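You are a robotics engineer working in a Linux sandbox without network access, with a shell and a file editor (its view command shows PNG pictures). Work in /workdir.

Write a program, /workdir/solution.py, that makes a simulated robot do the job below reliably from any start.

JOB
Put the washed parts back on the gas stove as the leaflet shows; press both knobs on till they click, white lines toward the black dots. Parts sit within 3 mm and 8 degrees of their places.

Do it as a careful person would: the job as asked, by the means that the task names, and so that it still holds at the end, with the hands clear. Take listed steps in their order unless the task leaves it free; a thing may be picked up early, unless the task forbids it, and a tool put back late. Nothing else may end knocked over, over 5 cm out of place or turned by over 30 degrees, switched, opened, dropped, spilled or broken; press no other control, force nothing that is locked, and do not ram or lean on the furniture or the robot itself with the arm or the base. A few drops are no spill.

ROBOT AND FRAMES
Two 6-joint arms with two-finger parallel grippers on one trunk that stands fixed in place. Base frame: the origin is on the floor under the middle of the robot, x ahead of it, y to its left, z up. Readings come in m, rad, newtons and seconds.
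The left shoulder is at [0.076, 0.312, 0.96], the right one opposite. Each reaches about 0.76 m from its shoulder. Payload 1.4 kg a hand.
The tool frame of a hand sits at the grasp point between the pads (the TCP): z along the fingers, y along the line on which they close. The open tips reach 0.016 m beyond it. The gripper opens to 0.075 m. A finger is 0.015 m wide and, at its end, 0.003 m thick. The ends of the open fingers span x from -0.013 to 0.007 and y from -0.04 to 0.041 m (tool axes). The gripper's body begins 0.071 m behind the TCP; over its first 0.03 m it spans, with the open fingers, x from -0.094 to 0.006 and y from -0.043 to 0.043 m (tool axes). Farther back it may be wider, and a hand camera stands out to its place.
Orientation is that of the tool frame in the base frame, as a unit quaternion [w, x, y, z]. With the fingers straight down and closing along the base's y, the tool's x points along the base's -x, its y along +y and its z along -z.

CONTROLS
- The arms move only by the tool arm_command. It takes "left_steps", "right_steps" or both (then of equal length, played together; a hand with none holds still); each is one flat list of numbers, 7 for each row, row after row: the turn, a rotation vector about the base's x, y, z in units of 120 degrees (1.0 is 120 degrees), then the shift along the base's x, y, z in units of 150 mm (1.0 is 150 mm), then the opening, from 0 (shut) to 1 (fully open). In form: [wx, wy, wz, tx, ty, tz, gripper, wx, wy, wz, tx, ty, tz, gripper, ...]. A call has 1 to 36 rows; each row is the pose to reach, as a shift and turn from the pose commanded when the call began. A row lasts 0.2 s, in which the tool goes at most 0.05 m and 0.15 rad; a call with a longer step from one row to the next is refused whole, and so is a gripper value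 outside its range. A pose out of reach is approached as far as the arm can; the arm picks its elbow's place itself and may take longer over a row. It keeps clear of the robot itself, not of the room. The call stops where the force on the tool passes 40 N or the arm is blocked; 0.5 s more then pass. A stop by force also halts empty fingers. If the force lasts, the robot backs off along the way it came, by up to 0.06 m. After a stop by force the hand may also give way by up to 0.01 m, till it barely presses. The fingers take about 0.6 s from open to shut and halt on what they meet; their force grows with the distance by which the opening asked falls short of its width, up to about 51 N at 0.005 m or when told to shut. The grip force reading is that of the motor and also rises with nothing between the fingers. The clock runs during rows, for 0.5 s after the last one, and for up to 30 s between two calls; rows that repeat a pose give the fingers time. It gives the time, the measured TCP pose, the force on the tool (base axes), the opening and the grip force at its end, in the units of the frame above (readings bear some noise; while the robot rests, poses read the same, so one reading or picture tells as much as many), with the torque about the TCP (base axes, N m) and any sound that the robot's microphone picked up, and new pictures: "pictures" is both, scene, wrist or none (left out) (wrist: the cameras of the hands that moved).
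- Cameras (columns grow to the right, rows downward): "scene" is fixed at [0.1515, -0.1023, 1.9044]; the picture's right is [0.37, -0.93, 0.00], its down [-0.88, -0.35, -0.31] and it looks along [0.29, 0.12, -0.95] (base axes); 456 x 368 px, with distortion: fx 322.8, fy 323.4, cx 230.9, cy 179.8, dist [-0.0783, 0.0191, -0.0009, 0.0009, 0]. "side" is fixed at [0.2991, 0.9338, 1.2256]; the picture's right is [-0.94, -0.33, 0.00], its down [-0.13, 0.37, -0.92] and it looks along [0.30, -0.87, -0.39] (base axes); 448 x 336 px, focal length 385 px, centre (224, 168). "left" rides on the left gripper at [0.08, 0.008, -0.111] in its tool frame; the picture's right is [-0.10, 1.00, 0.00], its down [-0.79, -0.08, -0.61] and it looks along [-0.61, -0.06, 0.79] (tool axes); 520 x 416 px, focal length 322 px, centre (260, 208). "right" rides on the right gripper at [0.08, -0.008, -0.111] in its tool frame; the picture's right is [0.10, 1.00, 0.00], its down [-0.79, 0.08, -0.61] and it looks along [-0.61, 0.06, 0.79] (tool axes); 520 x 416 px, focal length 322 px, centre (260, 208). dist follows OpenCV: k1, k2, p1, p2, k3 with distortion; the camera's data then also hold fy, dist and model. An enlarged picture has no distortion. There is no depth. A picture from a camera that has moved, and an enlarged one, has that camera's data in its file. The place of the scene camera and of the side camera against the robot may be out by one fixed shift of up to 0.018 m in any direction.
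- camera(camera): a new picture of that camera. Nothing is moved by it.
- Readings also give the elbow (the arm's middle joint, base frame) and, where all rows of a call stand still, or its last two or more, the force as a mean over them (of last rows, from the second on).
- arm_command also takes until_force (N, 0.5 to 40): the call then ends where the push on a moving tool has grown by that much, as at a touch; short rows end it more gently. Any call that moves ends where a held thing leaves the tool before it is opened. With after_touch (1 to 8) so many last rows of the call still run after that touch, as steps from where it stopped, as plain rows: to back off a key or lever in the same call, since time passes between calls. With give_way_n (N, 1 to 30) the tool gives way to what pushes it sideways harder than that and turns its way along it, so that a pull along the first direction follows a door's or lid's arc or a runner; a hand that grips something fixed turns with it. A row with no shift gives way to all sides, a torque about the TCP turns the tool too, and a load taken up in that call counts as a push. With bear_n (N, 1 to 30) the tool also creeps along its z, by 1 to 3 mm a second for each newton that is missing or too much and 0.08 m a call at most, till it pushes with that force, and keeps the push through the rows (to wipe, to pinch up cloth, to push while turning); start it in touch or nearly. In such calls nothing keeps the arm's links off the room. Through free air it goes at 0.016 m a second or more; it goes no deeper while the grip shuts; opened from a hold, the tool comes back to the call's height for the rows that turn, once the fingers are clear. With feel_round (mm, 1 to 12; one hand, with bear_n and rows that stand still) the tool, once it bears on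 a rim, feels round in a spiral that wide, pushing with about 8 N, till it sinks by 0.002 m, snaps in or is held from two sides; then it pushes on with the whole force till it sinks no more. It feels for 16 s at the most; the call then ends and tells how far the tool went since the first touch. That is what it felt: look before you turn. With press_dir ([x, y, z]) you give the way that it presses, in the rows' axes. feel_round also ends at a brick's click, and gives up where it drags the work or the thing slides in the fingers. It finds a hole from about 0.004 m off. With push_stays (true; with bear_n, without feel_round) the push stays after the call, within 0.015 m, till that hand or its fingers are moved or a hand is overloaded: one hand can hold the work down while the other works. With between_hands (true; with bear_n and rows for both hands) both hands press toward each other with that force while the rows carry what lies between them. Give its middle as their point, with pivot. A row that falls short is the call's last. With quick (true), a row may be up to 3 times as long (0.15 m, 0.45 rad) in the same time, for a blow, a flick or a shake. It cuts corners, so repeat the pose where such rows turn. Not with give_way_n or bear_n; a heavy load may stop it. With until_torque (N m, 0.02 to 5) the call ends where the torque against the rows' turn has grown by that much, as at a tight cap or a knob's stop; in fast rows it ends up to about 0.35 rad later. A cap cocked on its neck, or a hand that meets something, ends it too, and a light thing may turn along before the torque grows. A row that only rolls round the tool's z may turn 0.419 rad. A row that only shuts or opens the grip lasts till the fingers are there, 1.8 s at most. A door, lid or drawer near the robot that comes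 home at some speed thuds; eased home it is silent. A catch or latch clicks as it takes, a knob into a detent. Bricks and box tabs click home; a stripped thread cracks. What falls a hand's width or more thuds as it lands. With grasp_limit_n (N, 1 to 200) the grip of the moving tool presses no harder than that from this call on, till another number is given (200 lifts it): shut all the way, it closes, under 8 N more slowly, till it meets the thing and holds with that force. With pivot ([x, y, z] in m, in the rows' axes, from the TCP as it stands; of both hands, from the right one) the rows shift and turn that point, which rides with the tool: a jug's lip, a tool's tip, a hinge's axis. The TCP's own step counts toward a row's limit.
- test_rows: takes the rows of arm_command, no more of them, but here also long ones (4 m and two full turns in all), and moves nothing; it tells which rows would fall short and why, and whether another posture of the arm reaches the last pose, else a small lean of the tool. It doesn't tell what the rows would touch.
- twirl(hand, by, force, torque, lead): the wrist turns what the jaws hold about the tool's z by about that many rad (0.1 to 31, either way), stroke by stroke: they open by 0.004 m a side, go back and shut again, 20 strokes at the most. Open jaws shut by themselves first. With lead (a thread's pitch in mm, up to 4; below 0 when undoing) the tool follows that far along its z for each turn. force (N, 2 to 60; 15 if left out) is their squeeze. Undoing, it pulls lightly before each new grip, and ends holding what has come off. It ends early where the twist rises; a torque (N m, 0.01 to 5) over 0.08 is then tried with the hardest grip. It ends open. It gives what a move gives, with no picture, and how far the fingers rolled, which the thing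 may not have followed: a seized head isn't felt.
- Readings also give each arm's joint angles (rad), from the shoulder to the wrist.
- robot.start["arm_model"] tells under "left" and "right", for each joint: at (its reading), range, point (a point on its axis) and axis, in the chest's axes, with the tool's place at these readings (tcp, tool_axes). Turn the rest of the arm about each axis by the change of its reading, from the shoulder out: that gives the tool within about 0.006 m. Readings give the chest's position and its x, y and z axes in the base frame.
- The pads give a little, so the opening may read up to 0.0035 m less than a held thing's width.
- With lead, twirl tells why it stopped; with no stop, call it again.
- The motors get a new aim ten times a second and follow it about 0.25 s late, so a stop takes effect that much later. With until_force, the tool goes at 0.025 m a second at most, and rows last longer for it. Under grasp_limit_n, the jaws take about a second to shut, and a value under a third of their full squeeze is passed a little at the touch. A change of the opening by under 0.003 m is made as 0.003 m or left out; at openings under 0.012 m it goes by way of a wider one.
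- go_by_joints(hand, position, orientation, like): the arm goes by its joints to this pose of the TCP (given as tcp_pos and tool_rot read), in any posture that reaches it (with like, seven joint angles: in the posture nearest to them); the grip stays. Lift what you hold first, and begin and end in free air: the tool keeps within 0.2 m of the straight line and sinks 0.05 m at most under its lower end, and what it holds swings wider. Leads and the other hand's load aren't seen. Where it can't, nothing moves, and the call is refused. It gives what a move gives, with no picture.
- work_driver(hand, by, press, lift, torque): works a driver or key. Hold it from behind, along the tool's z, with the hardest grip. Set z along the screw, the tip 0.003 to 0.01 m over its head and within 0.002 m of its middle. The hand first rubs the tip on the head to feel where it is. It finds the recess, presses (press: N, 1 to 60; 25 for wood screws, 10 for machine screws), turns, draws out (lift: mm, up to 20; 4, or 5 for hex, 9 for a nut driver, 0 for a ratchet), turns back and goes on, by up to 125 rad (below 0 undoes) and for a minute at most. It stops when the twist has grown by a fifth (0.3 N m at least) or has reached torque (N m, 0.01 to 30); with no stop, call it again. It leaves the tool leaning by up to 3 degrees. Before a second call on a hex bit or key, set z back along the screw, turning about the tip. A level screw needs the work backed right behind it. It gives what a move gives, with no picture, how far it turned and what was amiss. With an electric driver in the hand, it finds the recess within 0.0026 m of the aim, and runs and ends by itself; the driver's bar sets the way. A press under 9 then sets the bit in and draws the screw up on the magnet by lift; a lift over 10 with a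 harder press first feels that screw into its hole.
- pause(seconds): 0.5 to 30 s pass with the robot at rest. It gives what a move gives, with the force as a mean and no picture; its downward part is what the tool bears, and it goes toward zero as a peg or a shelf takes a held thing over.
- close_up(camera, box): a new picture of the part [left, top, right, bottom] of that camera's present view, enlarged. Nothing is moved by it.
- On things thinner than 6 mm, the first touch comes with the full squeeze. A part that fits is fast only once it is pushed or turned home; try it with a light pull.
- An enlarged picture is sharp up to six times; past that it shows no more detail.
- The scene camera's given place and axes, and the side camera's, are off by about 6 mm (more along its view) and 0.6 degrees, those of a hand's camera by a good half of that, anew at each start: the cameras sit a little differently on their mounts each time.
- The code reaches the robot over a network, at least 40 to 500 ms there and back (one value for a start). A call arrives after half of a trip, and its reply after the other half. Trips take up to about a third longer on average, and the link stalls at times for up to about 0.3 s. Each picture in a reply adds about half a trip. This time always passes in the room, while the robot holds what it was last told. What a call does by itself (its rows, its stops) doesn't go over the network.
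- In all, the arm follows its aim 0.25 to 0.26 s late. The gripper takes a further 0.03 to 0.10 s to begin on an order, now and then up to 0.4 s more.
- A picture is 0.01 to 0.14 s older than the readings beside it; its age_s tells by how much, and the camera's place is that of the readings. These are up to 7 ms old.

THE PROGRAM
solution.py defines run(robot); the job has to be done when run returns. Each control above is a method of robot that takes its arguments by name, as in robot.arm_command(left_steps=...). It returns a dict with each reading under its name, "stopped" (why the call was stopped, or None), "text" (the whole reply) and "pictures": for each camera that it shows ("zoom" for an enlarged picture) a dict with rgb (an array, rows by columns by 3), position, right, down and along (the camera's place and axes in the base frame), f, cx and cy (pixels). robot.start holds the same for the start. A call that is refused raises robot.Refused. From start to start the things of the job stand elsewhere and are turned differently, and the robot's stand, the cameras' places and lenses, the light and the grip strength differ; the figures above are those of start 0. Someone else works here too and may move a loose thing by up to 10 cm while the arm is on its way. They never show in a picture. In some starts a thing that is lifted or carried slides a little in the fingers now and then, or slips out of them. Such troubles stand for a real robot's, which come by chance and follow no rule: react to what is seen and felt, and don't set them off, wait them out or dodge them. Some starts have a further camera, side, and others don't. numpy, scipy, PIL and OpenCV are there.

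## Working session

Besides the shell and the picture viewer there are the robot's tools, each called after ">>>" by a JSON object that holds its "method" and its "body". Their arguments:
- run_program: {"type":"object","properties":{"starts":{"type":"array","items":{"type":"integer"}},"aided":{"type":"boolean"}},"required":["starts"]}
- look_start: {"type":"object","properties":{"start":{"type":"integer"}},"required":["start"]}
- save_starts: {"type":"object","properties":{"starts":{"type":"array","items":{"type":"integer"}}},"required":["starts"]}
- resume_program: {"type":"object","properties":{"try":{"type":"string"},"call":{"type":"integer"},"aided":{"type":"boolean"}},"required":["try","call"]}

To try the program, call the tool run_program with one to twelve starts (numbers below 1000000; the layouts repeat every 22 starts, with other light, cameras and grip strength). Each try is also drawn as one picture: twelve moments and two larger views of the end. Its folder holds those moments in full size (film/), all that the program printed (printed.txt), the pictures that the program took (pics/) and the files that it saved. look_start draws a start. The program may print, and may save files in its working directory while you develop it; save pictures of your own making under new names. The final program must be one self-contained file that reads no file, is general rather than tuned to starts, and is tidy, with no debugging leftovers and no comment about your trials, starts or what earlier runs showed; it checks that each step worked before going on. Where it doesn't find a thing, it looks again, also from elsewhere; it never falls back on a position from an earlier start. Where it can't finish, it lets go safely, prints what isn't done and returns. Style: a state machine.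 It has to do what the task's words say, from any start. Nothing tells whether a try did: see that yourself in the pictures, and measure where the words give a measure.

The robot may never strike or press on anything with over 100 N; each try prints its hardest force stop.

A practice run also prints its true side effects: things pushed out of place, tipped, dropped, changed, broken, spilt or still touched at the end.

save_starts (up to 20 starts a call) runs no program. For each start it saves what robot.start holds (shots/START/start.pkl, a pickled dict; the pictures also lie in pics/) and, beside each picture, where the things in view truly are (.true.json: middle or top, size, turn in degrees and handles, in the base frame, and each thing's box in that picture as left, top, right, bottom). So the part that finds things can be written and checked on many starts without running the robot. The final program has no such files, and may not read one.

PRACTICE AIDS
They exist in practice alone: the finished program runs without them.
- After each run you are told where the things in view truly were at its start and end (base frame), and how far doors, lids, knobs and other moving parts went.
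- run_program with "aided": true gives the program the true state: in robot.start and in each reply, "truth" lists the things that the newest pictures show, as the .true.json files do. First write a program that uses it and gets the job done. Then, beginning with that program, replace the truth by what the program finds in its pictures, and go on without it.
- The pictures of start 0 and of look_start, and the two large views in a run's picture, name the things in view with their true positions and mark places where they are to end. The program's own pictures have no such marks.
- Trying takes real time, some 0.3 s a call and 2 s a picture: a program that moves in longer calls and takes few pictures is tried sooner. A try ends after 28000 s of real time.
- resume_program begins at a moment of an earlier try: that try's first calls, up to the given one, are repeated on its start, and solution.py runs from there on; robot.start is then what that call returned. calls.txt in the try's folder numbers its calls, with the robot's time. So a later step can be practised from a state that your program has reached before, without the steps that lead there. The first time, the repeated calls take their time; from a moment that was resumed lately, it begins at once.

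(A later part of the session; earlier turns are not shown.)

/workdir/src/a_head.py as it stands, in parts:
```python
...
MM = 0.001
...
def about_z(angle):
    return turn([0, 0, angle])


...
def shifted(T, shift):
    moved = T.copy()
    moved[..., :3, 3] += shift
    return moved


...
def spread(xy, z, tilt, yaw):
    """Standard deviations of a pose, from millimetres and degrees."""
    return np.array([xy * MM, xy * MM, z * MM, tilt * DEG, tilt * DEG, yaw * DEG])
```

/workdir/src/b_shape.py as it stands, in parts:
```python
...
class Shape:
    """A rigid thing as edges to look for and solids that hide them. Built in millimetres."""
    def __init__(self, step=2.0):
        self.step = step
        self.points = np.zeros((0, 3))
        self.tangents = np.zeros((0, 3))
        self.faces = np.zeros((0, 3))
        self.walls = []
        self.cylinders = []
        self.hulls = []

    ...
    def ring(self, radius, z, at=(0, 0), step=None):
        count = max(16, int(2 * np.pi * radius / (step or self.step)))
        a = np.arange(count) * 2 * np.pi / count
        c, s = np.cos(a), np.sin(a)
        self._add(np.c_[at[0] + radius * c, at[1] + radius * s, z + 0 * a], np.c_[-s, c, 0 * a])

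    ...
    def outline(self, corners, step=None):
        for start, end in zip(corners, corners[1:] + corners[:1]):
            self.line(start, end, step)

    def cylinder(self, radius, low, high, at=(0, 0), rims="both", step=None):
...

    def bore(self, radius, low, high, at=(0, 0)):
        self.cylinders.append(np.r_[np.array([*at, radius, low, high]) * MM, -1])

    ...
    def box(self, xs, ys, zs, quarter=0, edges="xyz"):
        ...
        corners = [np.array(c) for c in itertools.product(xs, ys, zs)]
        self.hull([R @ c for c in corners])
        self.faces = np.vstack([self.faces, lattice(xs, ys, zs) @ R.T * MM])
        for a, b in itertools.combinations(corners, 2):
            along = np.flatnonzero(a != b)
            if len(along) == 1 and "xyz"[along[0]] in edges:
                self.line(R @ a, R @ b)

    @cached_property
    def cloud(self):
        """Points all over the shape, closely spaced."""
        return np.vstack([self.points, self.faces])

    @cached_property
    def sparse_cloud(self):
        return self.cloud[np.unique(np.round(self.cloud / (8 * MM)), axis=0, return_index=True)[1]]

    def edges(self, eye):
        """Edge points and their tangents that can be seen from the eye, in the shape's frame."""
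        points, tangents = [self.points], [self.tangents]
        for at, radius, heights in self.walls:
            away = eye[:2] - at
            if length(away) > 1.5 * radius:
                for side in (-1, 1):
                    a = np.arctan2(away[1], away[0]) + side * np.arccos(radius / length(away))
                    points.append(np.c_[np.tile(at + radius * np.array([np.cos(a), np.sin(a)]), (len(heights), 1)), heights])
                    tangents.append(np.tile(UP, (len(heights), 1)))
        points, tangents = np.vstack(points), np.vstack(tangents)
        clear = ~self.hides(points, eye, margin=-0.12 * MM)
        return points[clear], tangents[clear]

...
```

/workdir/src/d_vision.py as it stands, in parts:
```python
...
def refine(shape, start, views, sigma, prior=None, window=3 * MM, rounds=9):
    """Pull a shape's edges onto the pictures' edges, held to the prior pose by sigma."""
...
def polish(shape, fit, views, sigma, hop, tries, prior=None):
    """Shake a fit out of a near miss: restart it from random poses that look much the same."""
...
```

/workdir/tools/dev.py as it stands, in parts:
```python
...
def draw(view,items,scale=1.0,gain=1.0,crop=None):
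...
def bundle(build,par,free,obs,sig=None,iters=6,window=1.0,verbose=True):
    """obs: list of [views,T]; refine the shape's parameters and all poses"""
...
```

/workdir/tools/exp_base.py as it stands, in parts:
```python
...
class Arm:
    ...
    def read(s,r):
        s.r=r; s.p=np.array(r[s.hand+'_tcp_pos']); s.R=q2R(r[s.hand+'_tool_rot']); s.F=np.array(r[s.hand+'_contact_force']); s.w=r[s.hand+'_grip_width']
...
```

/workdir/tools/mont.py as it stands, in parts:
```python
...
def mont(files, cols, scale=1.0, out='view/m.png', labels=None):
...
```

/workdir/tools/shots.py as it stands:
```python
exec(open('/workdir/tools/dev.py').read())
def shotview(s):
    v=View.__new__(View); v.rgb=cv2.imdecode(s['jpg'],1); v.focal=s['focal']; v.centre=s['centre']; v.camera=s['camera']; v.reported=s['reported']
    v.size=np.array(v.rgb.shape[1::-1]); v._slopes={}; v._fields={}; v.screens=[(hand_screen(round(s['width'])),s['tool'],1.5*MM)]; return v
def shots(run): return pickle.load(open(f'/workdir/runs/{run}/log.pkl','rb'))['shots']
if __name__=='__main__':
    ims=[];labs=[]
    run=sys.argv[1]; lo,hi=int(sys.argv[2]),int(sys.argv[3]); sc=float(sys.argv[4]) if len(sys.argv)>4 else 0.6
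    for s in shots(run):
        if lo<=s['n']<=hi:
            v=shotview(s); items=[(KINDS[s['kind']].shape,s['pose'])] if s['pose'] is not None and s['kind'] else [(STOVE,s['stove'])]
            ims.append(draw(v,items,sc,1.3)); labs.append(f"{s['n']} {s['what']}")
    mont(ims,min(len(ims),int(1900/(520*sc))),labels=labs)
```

View /workdir/view/m.png

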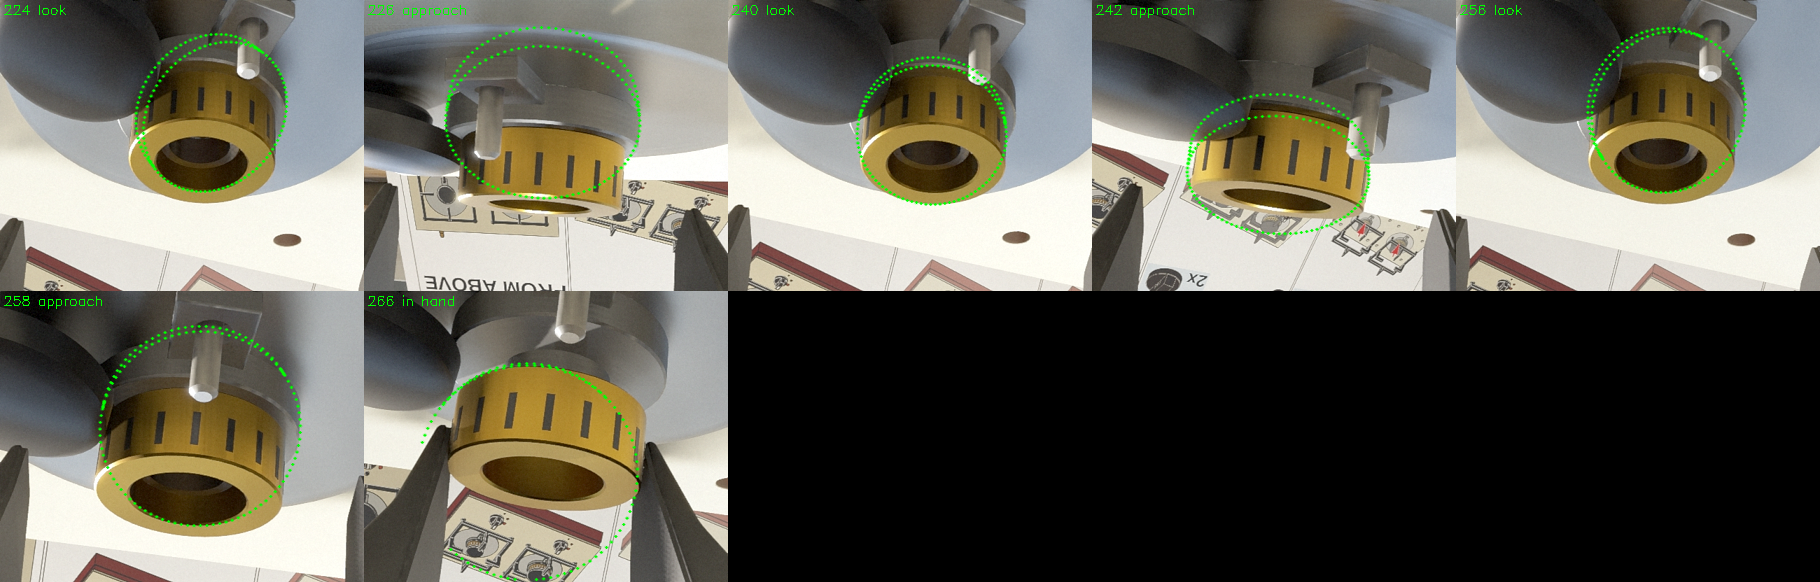

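```bash
cd /workdir && rm -f view/m.png
python - <<'E'
def sub(f,a,b):
    s=open(f).read(); assert s.count(a)>=1,(f,a); open(f,'w').write(s.replace(a,b,1))
sub('src/b_shape.py','''        self.walls = []
''','''        self.walls = []
        self.fillets = []
''')
sub('src/b_shape.py','''    @cached_property
    def cloud(self):''','''    def rounded_box(self, xs, ys, zs, radius):
        core = Shape(self.step)
        core.box(*((low + radius, high - radius) for low, high in (xs, ys, zs)))
        self.fillets.append((core.points, core.tangents, radius * MM))
        self.box(*((low + 0.35 * radius, high - 0.35 * radius) for low, high in (xs, ys, zs)), edges="")

    @cached_property
    def cloud(self):''')
sub('src/b_shape.py','''        points, tangents = np.vstack(points), np.vstack(tangents)
''','''        for core, along, radius in self.fillets:
            across = np.cross(along, eye - core)
            for normals in (side * across / np.linalg.norm(across, axis=1)[:, None] for side in (-1, 1)):
                outermost = np.sum(normals * core, 1) > (normals @ core.T).max(1) - 0.05 * MM
                points.append((core + radius * normals)[outermost])
                tangents.append(along[outermost])
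        points, tangents = np.vstack(points), np.vstack(tangents)
''')
sub('src/b_shape.py','''    def bore(self''','''    def disc(self, radius, low, high, bevel):
        self.cylinder(radius, low, high - bevel)
        self.cylinder(radius - bevel, high - bevel, high, rims="top")
        self.walls.pop()

    def bore(self''')
E
cat > /tmp/b1.py <<'E'
__name__='x'; exec(open('/workdir/tools/shots.py').read())
ALL=[s for r in('014_start0','014_start4','014_start10','014_start14') for s in shots(r) if s['pose'] is not None and not(r=='014_start0' and s['n']>209)]
def obs(kind,whats=('look','approach','in hand'),n=24):
    S=[s for s in ALL if s['kind']==kind and s['what'] in whats]; return [[[shotview(s)],s['pose']] for s in S[::max(1,len(S)//n)]]
def knob(R,hb,bev,hx,hy,hm,gap,top,r,l0,l1,lw,lz):
    s=Shape(1.2); s.disc(R,0,hb,bev)
    for xs in((-hx,-gap),(gap,hx)): s.box(xs,(-hy,hy),(hb,hm))
    s.rounded_box((-hx,hx),(-hy,hy),(hm,top),r); s.outline([(l0,-lw,lz),(l1,-lw,lz),(l1,lw,lz),(l0,lw,lz)]); return s
def crown(R,h,bev,b,bb):
    s=Shape(1.5); s.disc(R,0,h,bev); s.bore(b,0,h); s.ring(b,h-bb); s.ring(b+bb,h); s.ring(b,0); return s
def cap(R,h,r,d):
    s=Shape(1.5); s.cylinder(R,0,h); s.cylinder(r,-d,0,rims='bottom'); return s
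def body(R,h,bev,sr,sd,cr,top,cb,b,tl,tw,th,hr,hx):
    s=Shape(1.5); s.cylinder(sr,-sd,0,rims='bottom'); s.disc(R,0,h,bev); s.cylinder(cr,h,top-cb); s.bore(b,h,top); s.ring(cr-cb,top); s.ring(b,top)
    s.box((-R-tl,-R+1.2),(-tw,tw),(0,th)); s.ring(hr,th,(-R-hx,0)); return s
def support(F,bw,z0,z1,r0,r1,pw,p0,pz,top,fr,fz):
    s=Shape(4)
    for q in range(4):
        s.box((F-bw,F+bw),(-F-bw,F+bw),(z0,z1),q,'y'); s.box((r0,r1),(-pw,pw),(z1,top),q,'z'); s.box((p0,r1),(-pw,pw),(pz,top),q)
        s.cylinder(fr,fz,z0,about_z(q*np.pi/2)[:2,:2]@[F,F],'bottom',2)
    return s
if sys.argv[1]=='a':
    O=obs('gas knob',('look','approach','placed'))
    for o in O: o[1]=shifted(o[1],-0.02*(o[1][:3,3]-o[0][0].eye))
    p=dict(R=18,hb=9,bev=.5,hx=18,hy=5.5,hm=15,gap=5.5,top=24,r=2,l0=1,l1=18,lw=2.5,lz=24.2)
    sh=knob(**p)
    for o in O: o[1]=polish(sh,refine(sh,o[1],o[0],spread(5,5,5,5)),o[0],spread(5,5,5,5),spread(2,2,2,2),8).pose
    p=bundle(knob,p,[k for k in p if k!='R'],O,window=0.6); mont([draw(o[0][0],[(knob(**p),o[1])],2,1.8,380) for o in O[:10]],5)
    for k,R in(('large',29),('small',21)): p=dict(R=R,h=16,bev=.6,b=13.2,bb=.6); bundle(crown,p,['h','bev','b','bb'],obs(k+' burner crown'),window=0.6)
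    for k,R in(('large',30),('small',22)): p=dict(R=R,h=6.5,r=12.4,d=6); bundle(cap,p,['h','r','d'],obs(k+' burner cap'),window=0.8)
else:
    for k,R in(('large',33),('small',25)):
        p=dict(R=R,h=9,bev=.5,sr=12,sd=21,cr=12.4,top=18,cb=.9,b=8.7,tl=17,tw=8,th=5,hr=3.85,hx=9); bundle(body,p,[k for k in p if k!='R'],obs(k+' burner body'),window=0.6)
    p=dict(F=68,bw=4,z0=14,z1=22,r0=62,r1=72,pw=3,p0=34,pz=48,top=58,fr=4.7,fz=0.5); bundle(support,p,[k for k in p if k not in('F','top')],obs('pan support'),window=1)
E
(python /tmp/b1.py a > /tmp/o1.txt 2>&1 & python /tmp/b1.py b > /tmp/o2.txt 2>&1; wait); cat /tmp/o1.txt /tmp/o2.txt | cut -c1-260
```

```text
scores [0.72 0.72 0.75 0.77 0.83 0.79 0.63 0.72 0.64 0.72 0.65 0.76 0.78 0.68 0.63 0.65 0.75 0.79 0.69 0.67 0.78 0.76 0.7  0.74 0.76 0.69 0.77 0.77 0.74 0.81 0.81]
hb=8.59±0.01, bev=0.52±0.00, hx=17.43±0.01, hy=5.41±0.00, hm=14.55±0.02, gap=5.09±0.01, top=23.42±0.02, r=1.77±0.02, l0=0.82±0.02, l1=16.70±0.02, lw=2.35±0.01, lz=23.90±0.02
scores [0.73 0.73 0.77 0.77 0.79 0.66 0.83 0.85 0.89 0.86 0.68 0.73 0.81 0.83 0.83 0.76 0.6  0.79 0.84 0.79]
h=15.67±0.01, bev=0.45±0.01, b=13.10±0.01, bb=0.43±0.01
scores [0.77 0.8  0.87 0.89 0.81 0.8  0.85 0.88 0.81 0.75 0.84 0.84 0.88 0.93 0.9  0.76 0.81 0.86 0.92 0.87 0.77 0.81 0.93 0.73 0.69 0.85 0.87 0.89 0.93 0.87]
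h=15.61±0.01, bev=0.49±0.00, b=13.13±0.01, bb=0.50±0.01
scores [0.82 0.57 0.81 0.8  0.71 0.82 0.59 0.63 0.68 0.69 0.61 0.65 0.55 0.83 0.86 0.83 0.82 0.68 0.67 0.73 0.74 0.68 0.7  0.65 0.69 0.65 0.69 0.54 0.62 0.64 0.52 0.8  0.73 0.8  0.75 0.68 0.86 0.59 0.74
 0.79 0.68 0.86 0.68 0.81 0.75 0.71]
h=6.59±0.01, r=11.75±0.07, d=6.27±0.03
scores [0.78 0.7  0.66 0.69 0.75 0.82 0.86 0.82 0.69 0.77 0.79 0.84 0.8  0.93 0.9  0.85 0.82 0.82 0.57 0.84 0.83 0.79 0.83]
h=6.68±0.01, r=12.43±0.23, d=5.63±0.13
scores [0.69 0.62 0.65 0.73 0.59 0.67 0.71 0.64 0.71 0.64 0.65 0.67 0.72 0.73 0.74 0.63 0.51 0.52 0.66 0.47 0.65 0.65 0.65 0.64 0.63 0.5  0.64 0.68 0.72 0.58]
h=8.63±0.01, bev=0.51±0.01, sr=12.60±0.03, sd=20.86±0.03, cr=12.50±0.01, top=17.64±0.01, cb=0.94±0.01, b=8.63±0.02, tl=17.19±0.03, tw=7.90±0.02, th=4.50±0.01, hr=3.76±0.02, hx=9.18±0.04
scores [0.67 0.62 0.61 0.7  0.58 0.68 0.67 0.69 0.75 0.7  0.68 0.67 0.66 0.72 0.75 0.71 0.73 0.76 0.79 0.7  0.72 0.68 0.67 0.73 0.63]
h=8.58±0.02, bev=0.50±0.01, sr=12.00±0.05, sd=21.33±0.05, cr=12.50±0.01, top=17.55±0.02, cb=0.93±0.01, b=8.70±0.01, tl=17.01±0.03, tw=7.89±0.01, th=4.68±0.02, hr=3.93±0.02, hx=9.24±0.04
scores [0.73 0.66 0.61 0.59 0.49 0.71 0.67 0.63 0.69 0.65 0.52 0.56 0.52 0.59 0.49 0.63 0.62 0.62 0.66 0.6  0.63 0.61 0.61 0.59 0.56 0.65 0.6  0.6  0.7  0.63]
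bw=3.69±0.01, z0=14.12±0.02, z1=22.00±1.83, r0=62.46±0.03, r1=71.44±0.02, pw=2.66±0.02, p0=34.35±0.06, pz=47.98±0.03, fr=4.67±0.01, fz=1.65±0.03
```

```bash
cd /workdir && wc -l src/*.py && cat build.sh && ls runs | tail -30
```

```text
  102 src/a_head.py
  130 src/b_shape.py
  190 src/c_models.py
  200 src/d_vision.py
   51 src/e_terrain.py
  278 src/f_arm.py
  199 src/g_find.py
  128 src/h_plan.py
  314 src/i_task.py
 1592 total
#!/bin/bash
# usage: build.sh [dev files...]
cd /workdir; cat src/*.py "$@" > solution.py; python -m py_compile solution.py && wc -l solution.py
005_start0
006_start0
007_start0
008_start0
008_start12
008_start2
008_start8
009_start0
010_start1
011_start1
011_start10
011_start11
011_start12
011_start13
011_start14
011_start2
011_start21
011_start4
011_start5
011_start7
011_start9
012_start0
012_start4
013_start0
013_start4
013_start5
014_start0
014_start10
014_start14
014_start4
```

```bash
cd /workdir && cat src/a_head.py src/b_shape.py src/c_models.py
```

```text
"""Put the washed parts back on a two-burner gas stove, in the order of its leaflet."""
import itertools
from dataclasses import dataclass, field
from functools import cached_property, lru_cache

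import cv2
import numpy as np
from scipy.spatial import ConvexHull, cKDTree
from scipy.spatial.transform import Rotation

cv2.setNumThreads(1)

MM = 0.001
DEG = np.pi / 180
UP = np.array([0.0, 0.0, 1.0])


# ---------------------------------------------------------------- poses (4 x 4 matrices)

def pose(position=(0, 0, 0), rotation=None):
    T = np.eye(4)
    T[:3, 3] = position
    if rotation is not None:
        T[:3, :3] = rotation
    return T


def turn(vector):
    return cv2.Rodrigues(np.asarray(vector, float))[0]


def turn_of(R):
    return Rotation.from_matrix(R[:3, :3]).as_rotvec()


def about_z(angle):
    return turn([0, 0, angle])


def inverse(T):
    return pose(-T[:3, :3].T @ T[:3, 3], T[:3, :3].T)


def apply(T, points):
    """Points carried by a pose, or by each pose of a stack."""
    origin = T[:3, 3] if T.ndim == 2 else T[:, None, :3, 3]
    return np.asarray(points) @ np.swapaxes(T[..., :3, :3], -1, -2) + origin


def nudged(T, step):
    """T shifted by step[:3] and turned by step[3:] about its own origin, in world axes."""
    moved = shifted(T, step[..., :3])
    moved[..., :3, :3] = Rotation.from_rotvec(step[..., 3:]).as_matrix() @ T[..., :3, :3]
    return moved


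def shifted(T, shift):
    moved = T.copy()
    moved[..., :3, 3] += shift
    return moved


def blend(A, B, share):
    return nudged(A, share * difference(B, A))


def difference(A, B):
    """The step that nudges B into A."""
    return np.r_[A[:3, 3] - B[:3, 3], turn_of(A[:3, :3] @ B[:3, :3].T)]


def wrap(angle, period=2 * np.pi):
    return (angle + period / 2) % period - period / 2


def yaw_of(T):
    return np.arctan2(T[1, 0] - T[0, 1], T[0, 0] + T[1, 1])


def tilt_of(T):
    return np.arccos(np.clip(T[2, 2], -1, 1))


def length(vector):
    return float(np.linalg.norm(vector))


def flat_distance(a, b):
    return length(a[:2] - b[:2])


def lever(offset):
    """Turns a small step about one point into the same step about a point at this offset."""
    matrix = np.eye(6)
    matrix[:3, 3:] = np.cross(np.eye(3), offset).T
    return matrix


def spread(xy, z, tilt, yaw):
    """Standard deviations of a pose, from millimetres and degrees."""
    return np.array([xy * MM, xy * MM, z * MM, tilt * DEG, tilt * DEG, yaw * DEG])


# ---------------------------------------------------------------- shapes

def lattice(xs, ys, levels, step=1.5):
    """Points that fill a rectangle at each of the levels."""
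    xs, ys = (np.linspace(a, b, int(np.ceil((b - a) / step)) + 1) for a, b in (xs, ys))
    return np.stack(np.meshgrid(xs, ys, levels), -1).reshape(-1, 3)


class Shape:
    """A rigid thing as edges to look for and solids that hide them. Built in millimetres."""

    def __init__(self, step=2.0):
        self.step = step
        self.points = np.zeros((0, 3))
        self.tangents = np.zeros((0, 3))
        self.faces = np.zeros((0, 3))
        self.walls = []
        self.fillets = []
        self.cylinders = []
        self.hulls = []

    def _add(self, points, tangents):
        self.points = np.vstack([self.points, points * MM])
        self.tangents = np.vstack([self.tangents, tangents])

    def ring(self, radius, z, at=(0, 0), step=None):
        count = max(16, int(2 * np.pi * radius / (step or self.step)))
        a = np.arange(count) * 2 * np.pi / count
        c, s = np.cos(a), np.sin(a)
        self._add(np.c_[at[0] + radius * c, at[1] + radius * s, z + 0 * a], np.c_[-s, c, 0 * a])

    def line(self, start, end, step=None):
        start, run = np.array(start, float), np.subtract(end, start)
        count = max(2, int(length(run) / (step or self.step)))
        shares = (np.arange(count)[:, None] + 0.5) / count
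        self._add(start + shares * run, np.tile(run / length(run), (count, 1)))

    def outline(self, corners, step=None):
        for start, end in zip(corners, corners[1:] + corners[:1]):
            self.line(start, end, step)

    def cylinder(self, radius, low, high, at=(0, 0), rims="both", step=None):
        self.cylinders.append(np.r_[np.array([*at, radius, low, high]) * MM, 1])
        self.walls.append((np.array(at) * MM, radius * MM,
                           np.linspace(low, high, max(4, int((high - low) / (step or self.step)) + 2))[1:-1] * MM))
        for z in {"both": (low, high), "top": (high,), "bottom": (low,)}[rims]:
            self.ring(radius, z, at, step)
        spots = lattice((-radius, radius), (-radius, radius), (low, high))
        spots = spots[np.hypot(spots[:, 0], spots[:, 1]) <= radius]
        self.faces = np.vstack([self.faces, (spots + (*at, 0)) * MM])

    def disc(self, radius, low, high, bevel):
        self.cylinder(radius, low, high - bevel)
        self.cylinder(radius - bevel, high - bevel, high, rims="top")
        self.walls.pop()

    def bore(self, radius, low, high, at=(0, 0)):
        self.cylinders.append(np.r_[np.array([*at, radius, low, high]) * MM, -1])

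    def hull(self, corners):
        planes = ConvexHull(np.array(corners) * MM).equations
        self.hulls.append(np.unique(planes.round(7), axis=0))

    def box(self, xs, ys, zs, quarter=0, edges="xyz"):
        R = about_z(quarter * np.pi / 2)
        corners = [np.array(c) for c in itertools.product(xs, ys, zs)]
        self.hull([R @ c for c in corners])
        self.faces = np.vstack([self.faces, lattice(xs, ys, zs) @ R.T * MM])
        for a, b in itertools.combinations(corners, 2):
            along = np.flatnonzero(a != b)
            if len(along) == 1 and "xyz"[along[0]] in edges:
                self.line(R @ a, R @ b)

    def rounded_box(self, xs, ys, zs, radius):
        core = Shape(self.step)
        core.box(*((low + radius, high - radius) for low, high in (xs, ys, zs)))
        self.fillets.append((core.points, core.tangents, radius * MM))
        self.box(*((low + 0.35 * radius, high - 0.35 * radius) for low, high in (xs, ys, zs)), edges="")

    @cached_property
    def cloud(self):
        """Points all over the shape, closely spaced."""
        return np.vstack([self.points, self.faces])

    @cached_property
    def sparse_cloud(self):
        return self.cloud[np.unique(np.round(self.cloud / (8 * MM)), axis=0, return_index=True)[1]]

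    def edges(self, eye):
        """Edge points and their tangents that can be seen from the eye, in the shape's frame."""
        points, tangents = [self.points], [self.tangents]
        for at, radius, heights in self.walls:
            away = eye[:2] - at
            if length(away) > 1.5 * radius:
                for side in (-1, 1):
                    a = np.arctan2(away[1], away[0]) + side * np.arccos(radius / length(away))
                    points.append(np.c_[np.tile(at + radius * np.array([np.cos(a), np.sin(a)]), (len(heights), 1)), heights])
                    tangents.append(np.tile(UP, (len(heights), 1)))
        for core, along, radius in self.fillets:
            across = np.cross(along, eye - core)
            for normals in (side * across / np.linalg.norm(across, axis=1)[:, None] for side in (-1, 1)):
                outermost = np.sum(normals * core, 1) > (normals @ core.T).max(1) - 0.05 * MM
                points.append((core + radius * normals)[outermost])
                tangents.append(along[outermost])
        points, tangents = np.vstack(points), np.vstack(tangents)
        clear = ~self.hides(points, eye, margin=-0.12 * MM)
        return points[clear], tangents[clear]

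    def hides(self, points, eye, margin=0.0):
        """Which points lie inside or behind the solids, grown by the margin."""
        rays = eye - points
        reach = np.linalg.norm(rays, axis=1)
        rays = rays / reach[:, None] + 1e-9
        through = np.zeros(len(points))
        for x, y, radius, low, high, sign in self.cylinders:
            levels = (np.array([[low - margin], [high + margin]]) - points[:, 2]) / rays[:, 2]
            flat = points[:, :2] - (x, y)
            a = np.sum(rays[:, :2] ** 2, 1)
            b = np.sum(flat * rays[:, :2], 1) / a
            half = np.sqrt(np.maximum(b * b - (np.sum(flat ** 2, 1) - (radius + sign * margin) ** 2) / a, 0))
            enter = np.maximum(np.maximum(levels.min(0), -b - half), 0)
            through += sign * np.maximum(np.minimum(np.minimum(levels.max(0), half - b), reach) - enter, 0)
        for planes in self.hulls:
            rate = rays @ planes[:, :3].T
            cross = (margin - planes[:, 3] - points @ planes[:, :3].T) / rate
            enter = np.maximum(np.where(rate < 0, cross, 0).max(1), 0)
            through += np.maximum(np.minimum(np.where(rate > 0, cross, np.inf).min(1), reach) - enter, 0)
        return through > 0.05 * MM

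# ---------------------------------------------------------------- the stove, its parts and the hand
# The stove's frame lies on its top between the burners, with x toward the back.
# A part's frame has the stove's axes when the part is in its place.

TABLE_HEIGHT = 0.74
STOVE_HEIGHT = 69 * MM
BOARD_HEIGHT = 12 * MM
PLATE = [(-160, -190, 0), (100, -190, 0), (100, 190, 0), (-160, 190, 0)]
BOARD = [(-165, -105, 0), (165, -105, 0), (165, 105, 0), (-165, 105, 0)]
SOCKET = [(-48, 27, 8), (-8, 27, 8), (-8, 67, 8), (-48, 67, 8)]
BURNER_Y, STEM_X, FOOT = 92, -122, 68


def stove_shape():
    shape = Shape(3)
    shape.outline(PLATE, 6)
    for y, pin_x in ((BURNER_Y, -42), (-BURNER_Y, -34)):
        for i, j in itertools.product((-1, 1), repeat=2):
            shape.ring(5.25, 0, (i * FOOT, y + j * FOOT))
        shape.ring(57.5, 0, (0, y), 5)
        for radius, z, x, dy in ((12.65, 0, 0, 0), (4.4, 0, -95, 0), (12.5, 0.5, STEM_X, 0),
                                 (3.6, 0, -112.2, 26.2), (2.7, 0, -133.6, 25.3)):
            shape.ring(radius, z, (x, y + dy))
        shape.cylinder(2.5, 0, 24, (pin_x, y), "top", 2)
        shape.cylinder(2.75, 0.5, 15, (STEM_X, y), "top", 2)
    return shape


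def board_shape():
    shape = Shape(6)
    for a, b in zip(np.array(BOARD), np.roll(BOARD, -1, 0)):
        shape.line(a + 0.07 * (b - a), b + 0.07 * (a - b))
    shape.outline(SOCKET, 3)
    return shape


def body_shape(radius, bare=False):
    shape = Shape(1.5)
    shape.cylinder(12, -21, 0, rims="bottom")
    shape.cylinder(radius, 0, 8.7)
    shape.cylinder(12.4, 8.7, 17.1)
    shape.bore(8.7, 8.7, 17.1)
    shape.ring(11.5, 18)
    shape.ring(8.7, 18)
    if not bare:
        shape.box((-radius - 17, -radius + 1.2), (-8, 8), (0, 4.8))
        shape.ring(3.85, 4.8, (-radius - 9, 0))
    return shape


def crown_shape(radius):
    shape = Shape(1.5)
    shape.cylinder(radius, 0, 15.8)
    shape.bore(13.5, 0, 15.8)
    shape.ring(13.5, 15.8)
    shape.ring(13.5, 0)
    return shape


def cap_shape(radius):
    shape = Shape(1.5)
    shape.cylinder(radius, 0, 6.6)
    shape.cylinder(12.5, -7, 0, rims="bottom")
    return shape


def knob_shape(bare=False):
    shape = Shape(1.2)
    shape.cylinder(18, 0, 8.7)
    shape.box((-18, 18), (-4.35, 4.35), (8.7, 24))
    if not bare:
        shape.outline([(0.8, -2.6, 24), (17.6, -2.6, 24), (17.6, 2.6, 24), (0.8, 2.6, 24)])
    return shape


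def support_shape():
    shape = Shape(4)
    for quarter in range(4):
        shape.box((FOOT - 3.7, FOOT + 3.7), (-FOOT - 3.7, FOOT + 3.7), (14, 22), quarter, "y")
        shape.box((62, 72), (-2.6, 2.6), (22, 58), quarter, "z")
        shape.box((34, 72), (-2.6, 2.6), (48, 58), quarter)
        shape.cylinder(4.7, 0, 14, about_z(quarter * np.pi / 2)[:2, :2] @ [FOOT, FOOT], "bottom", 2)
    return shape


@lru_cache(64)
def finger_edges(opening):
    """The edges of both fingers that the hand's camera sees, in the tool frame."""
    corners = np.array([(-9.0, 0.2, 13.9), (-58.2, 3.3, -38.6), (3.8, 1.0, 19.1), (4.2, 3.6, 18.8),
                        (4.1, 4.8, 12.7), (4.2, 8.6, -9.3), (4.4, 26.7, -53.0)])
    shape = Shape()
    for side in (-1, 1):
        placed = (corners + (0, opening / 2, 0)) * (1, side, 1)
        for a, b, step in ((0, 1, 2.4), (0, 2, 2.2), (2, 3, 0.6), (3, 4, 1.0), (4, 5, 1.4), (5, 6, 2.0)):
            shape.line(placed[a], placed[b], step)
    return shape


FINGER_SECTIONS = np.array([  # z, x from and to, thickness
    (16, -8, 7, 3), (6, -14, 7, 5), (-10, -31, 7, 9), (-39, -58, 7, 20), (-71, -88, 7, 30)])


@lru_cache(64)
def hand_screen(opening):
    """The solids of a hand that hide things from its own camera."""
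    shape = Shape()
    for side in (-1, 1):
        shape.hull([(x, side * (opening / 2 + y), z + 2)
                    for z, x0, x1, thickness in FINGER_SECTIONS for x in (x0, x1) for y in (0, thickness)])
    shape.hull(list(itertools.product((-94, 6), (-55, 55), (-110, -60))))
    return shape


@lru_cache(64)
def hand_cloud(opening):
    """Points on the underside of a hand, its camera included, that could touch something."""
    points = []
    for z in (16, 13, 10, 6, 1, -4, -10, -17, -24, -31, -39, -49, -60, -71):
        x0, x1, thickness = (np.interp(-z, -FINGER_SECTIONS[:, 0], FINGER_SECTIONS[:, k]) for k in (1, 2, 3))
        for side in (-1, 1):
            points += [(x, side * (opening / 2 + y), z) for x in np.linspace(x0, x1, 4) for y in (0.5, thickness)]
    points += list(lattice((-94, 6), (-45, 45), (-71, -101), 25))
    points += list(lattice((72, 98), (-20, 20), (-100, -130), 14))
    points += list(lattice((20, 60), (-15, 15), (-112,), 15))
    return np.array(points) * MM


@dataclass(frozen=True)
class Grip:
    """A family of ways to hold a part, in millimetres and degrees."""
    spot: tuple                 # where the fingers go, with x along the hand's heading
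    width: float
    opening: float
    headings: tuple = tuple(range(0, 360, 10))
    by_tips: bool = True        # the lowest corner of the tips goes to the spot, else the pads' middle
    cost: float = 0.0

    def tool(self, heading, lean):
        """The tool's pose in the part's frame."""
        R = turn([0, -lean * DEG, 0]) @ np.diag([-1.0, 1.0, -1.0])
        point = np.zeros(3)
        if self.by_tips:
            point = R @ (np.clip(0.17 * lean, -8, 7), 0, 16)
            point[2] = min((R @ (x, 0, 16))[2] for x in (-8, 7))
        return pose(rotation=about_z(heading * DEG)) @ pose((self.spot - point) * MM, R)


@dataclass(frozen=True, eq=False)
class Kind:
    name: str
    shape: Shape
    core: Shape                 # the shape without what tells its yaw
    radius: float
    period: float               # the turn after which it looks the same; 0 if it is round
    grips: tuple
    seat: tuple                 # its place against its burner's middle
    entry: float                # how far above its place it first touches


def body_kind(size, radius):
    return Kind(f"{size} burner body", body_shape(radius), body_shape(radius, True), (radius + 17) * MM, 2 * np.pi,
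                (Grip((0, 0, 10), 24.8, 40),), (0, 0, 0), 24 * MM)


def crown_kind(size, radius):
    shape = crown_shape(radius)
    grips = (Grip((0, 0, 3), 2 * radius, min(75, 2 * radius + 18)),
             Grip((0, 0, 7), 2 * radius, 2 * radius + 10, cost=0.6))
    return Kind(f"{size} burner crown", shape, shape, radius * MM, 0, grips, (0, 0, 8.7 * MM), 9.3 * MM)


def cap_kind(size, radius):
    shape = cap_shape(radius)
    grips = (Grip((0, 0, -2.5), 2 * radius, min(75, 2 * radius + 18)),
             Grip((0, 0, -0.5), 2 * radius, 2 * radius + 10, cost=0.6))
    return Kind(f"{size} burner cap", shape, shape, radius * MM, 0, grips, (0, 0, 24.5 * MM), 7 * MM)


BODIES = body_kind("large", 33), body_kind("small", 25)
CROWNS = crown_kind("large", 29), crown_kind("small", 21)
CAPS = cap_kind("large", 30), cap_kind("small", 22)
SUPPORT = Kind("pan support", support_shape(), support_shape(), 100 * MM, np.pi / 2,
               (Grip((-64, 0, 51), 5.2, 30, (0, 90, 180, 270), by_tips=False),), (0, 0, -8 * MM), 8 * MM)
KNOB = Kind("gas knob", knob_shape(), knob_shape(True), 18 * MM, 2 * np.pi,
            (Grip((0, 0, 10.5), 8.7, 24, (0, 180)), Grip((0, 0, 3), 36, 50, cost=1.2)),
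            (STEM_X * MM, 0, 1 * MM), 14 * MM)
LEAFLET = BODIES, CROWNS, CAPS, (SUPPORT, SUPPORT), (KNOB, KNOB)    # each step: left burner, right burner
STOVE, BOARD_EDGES = stove_shape(), board_shape()
```

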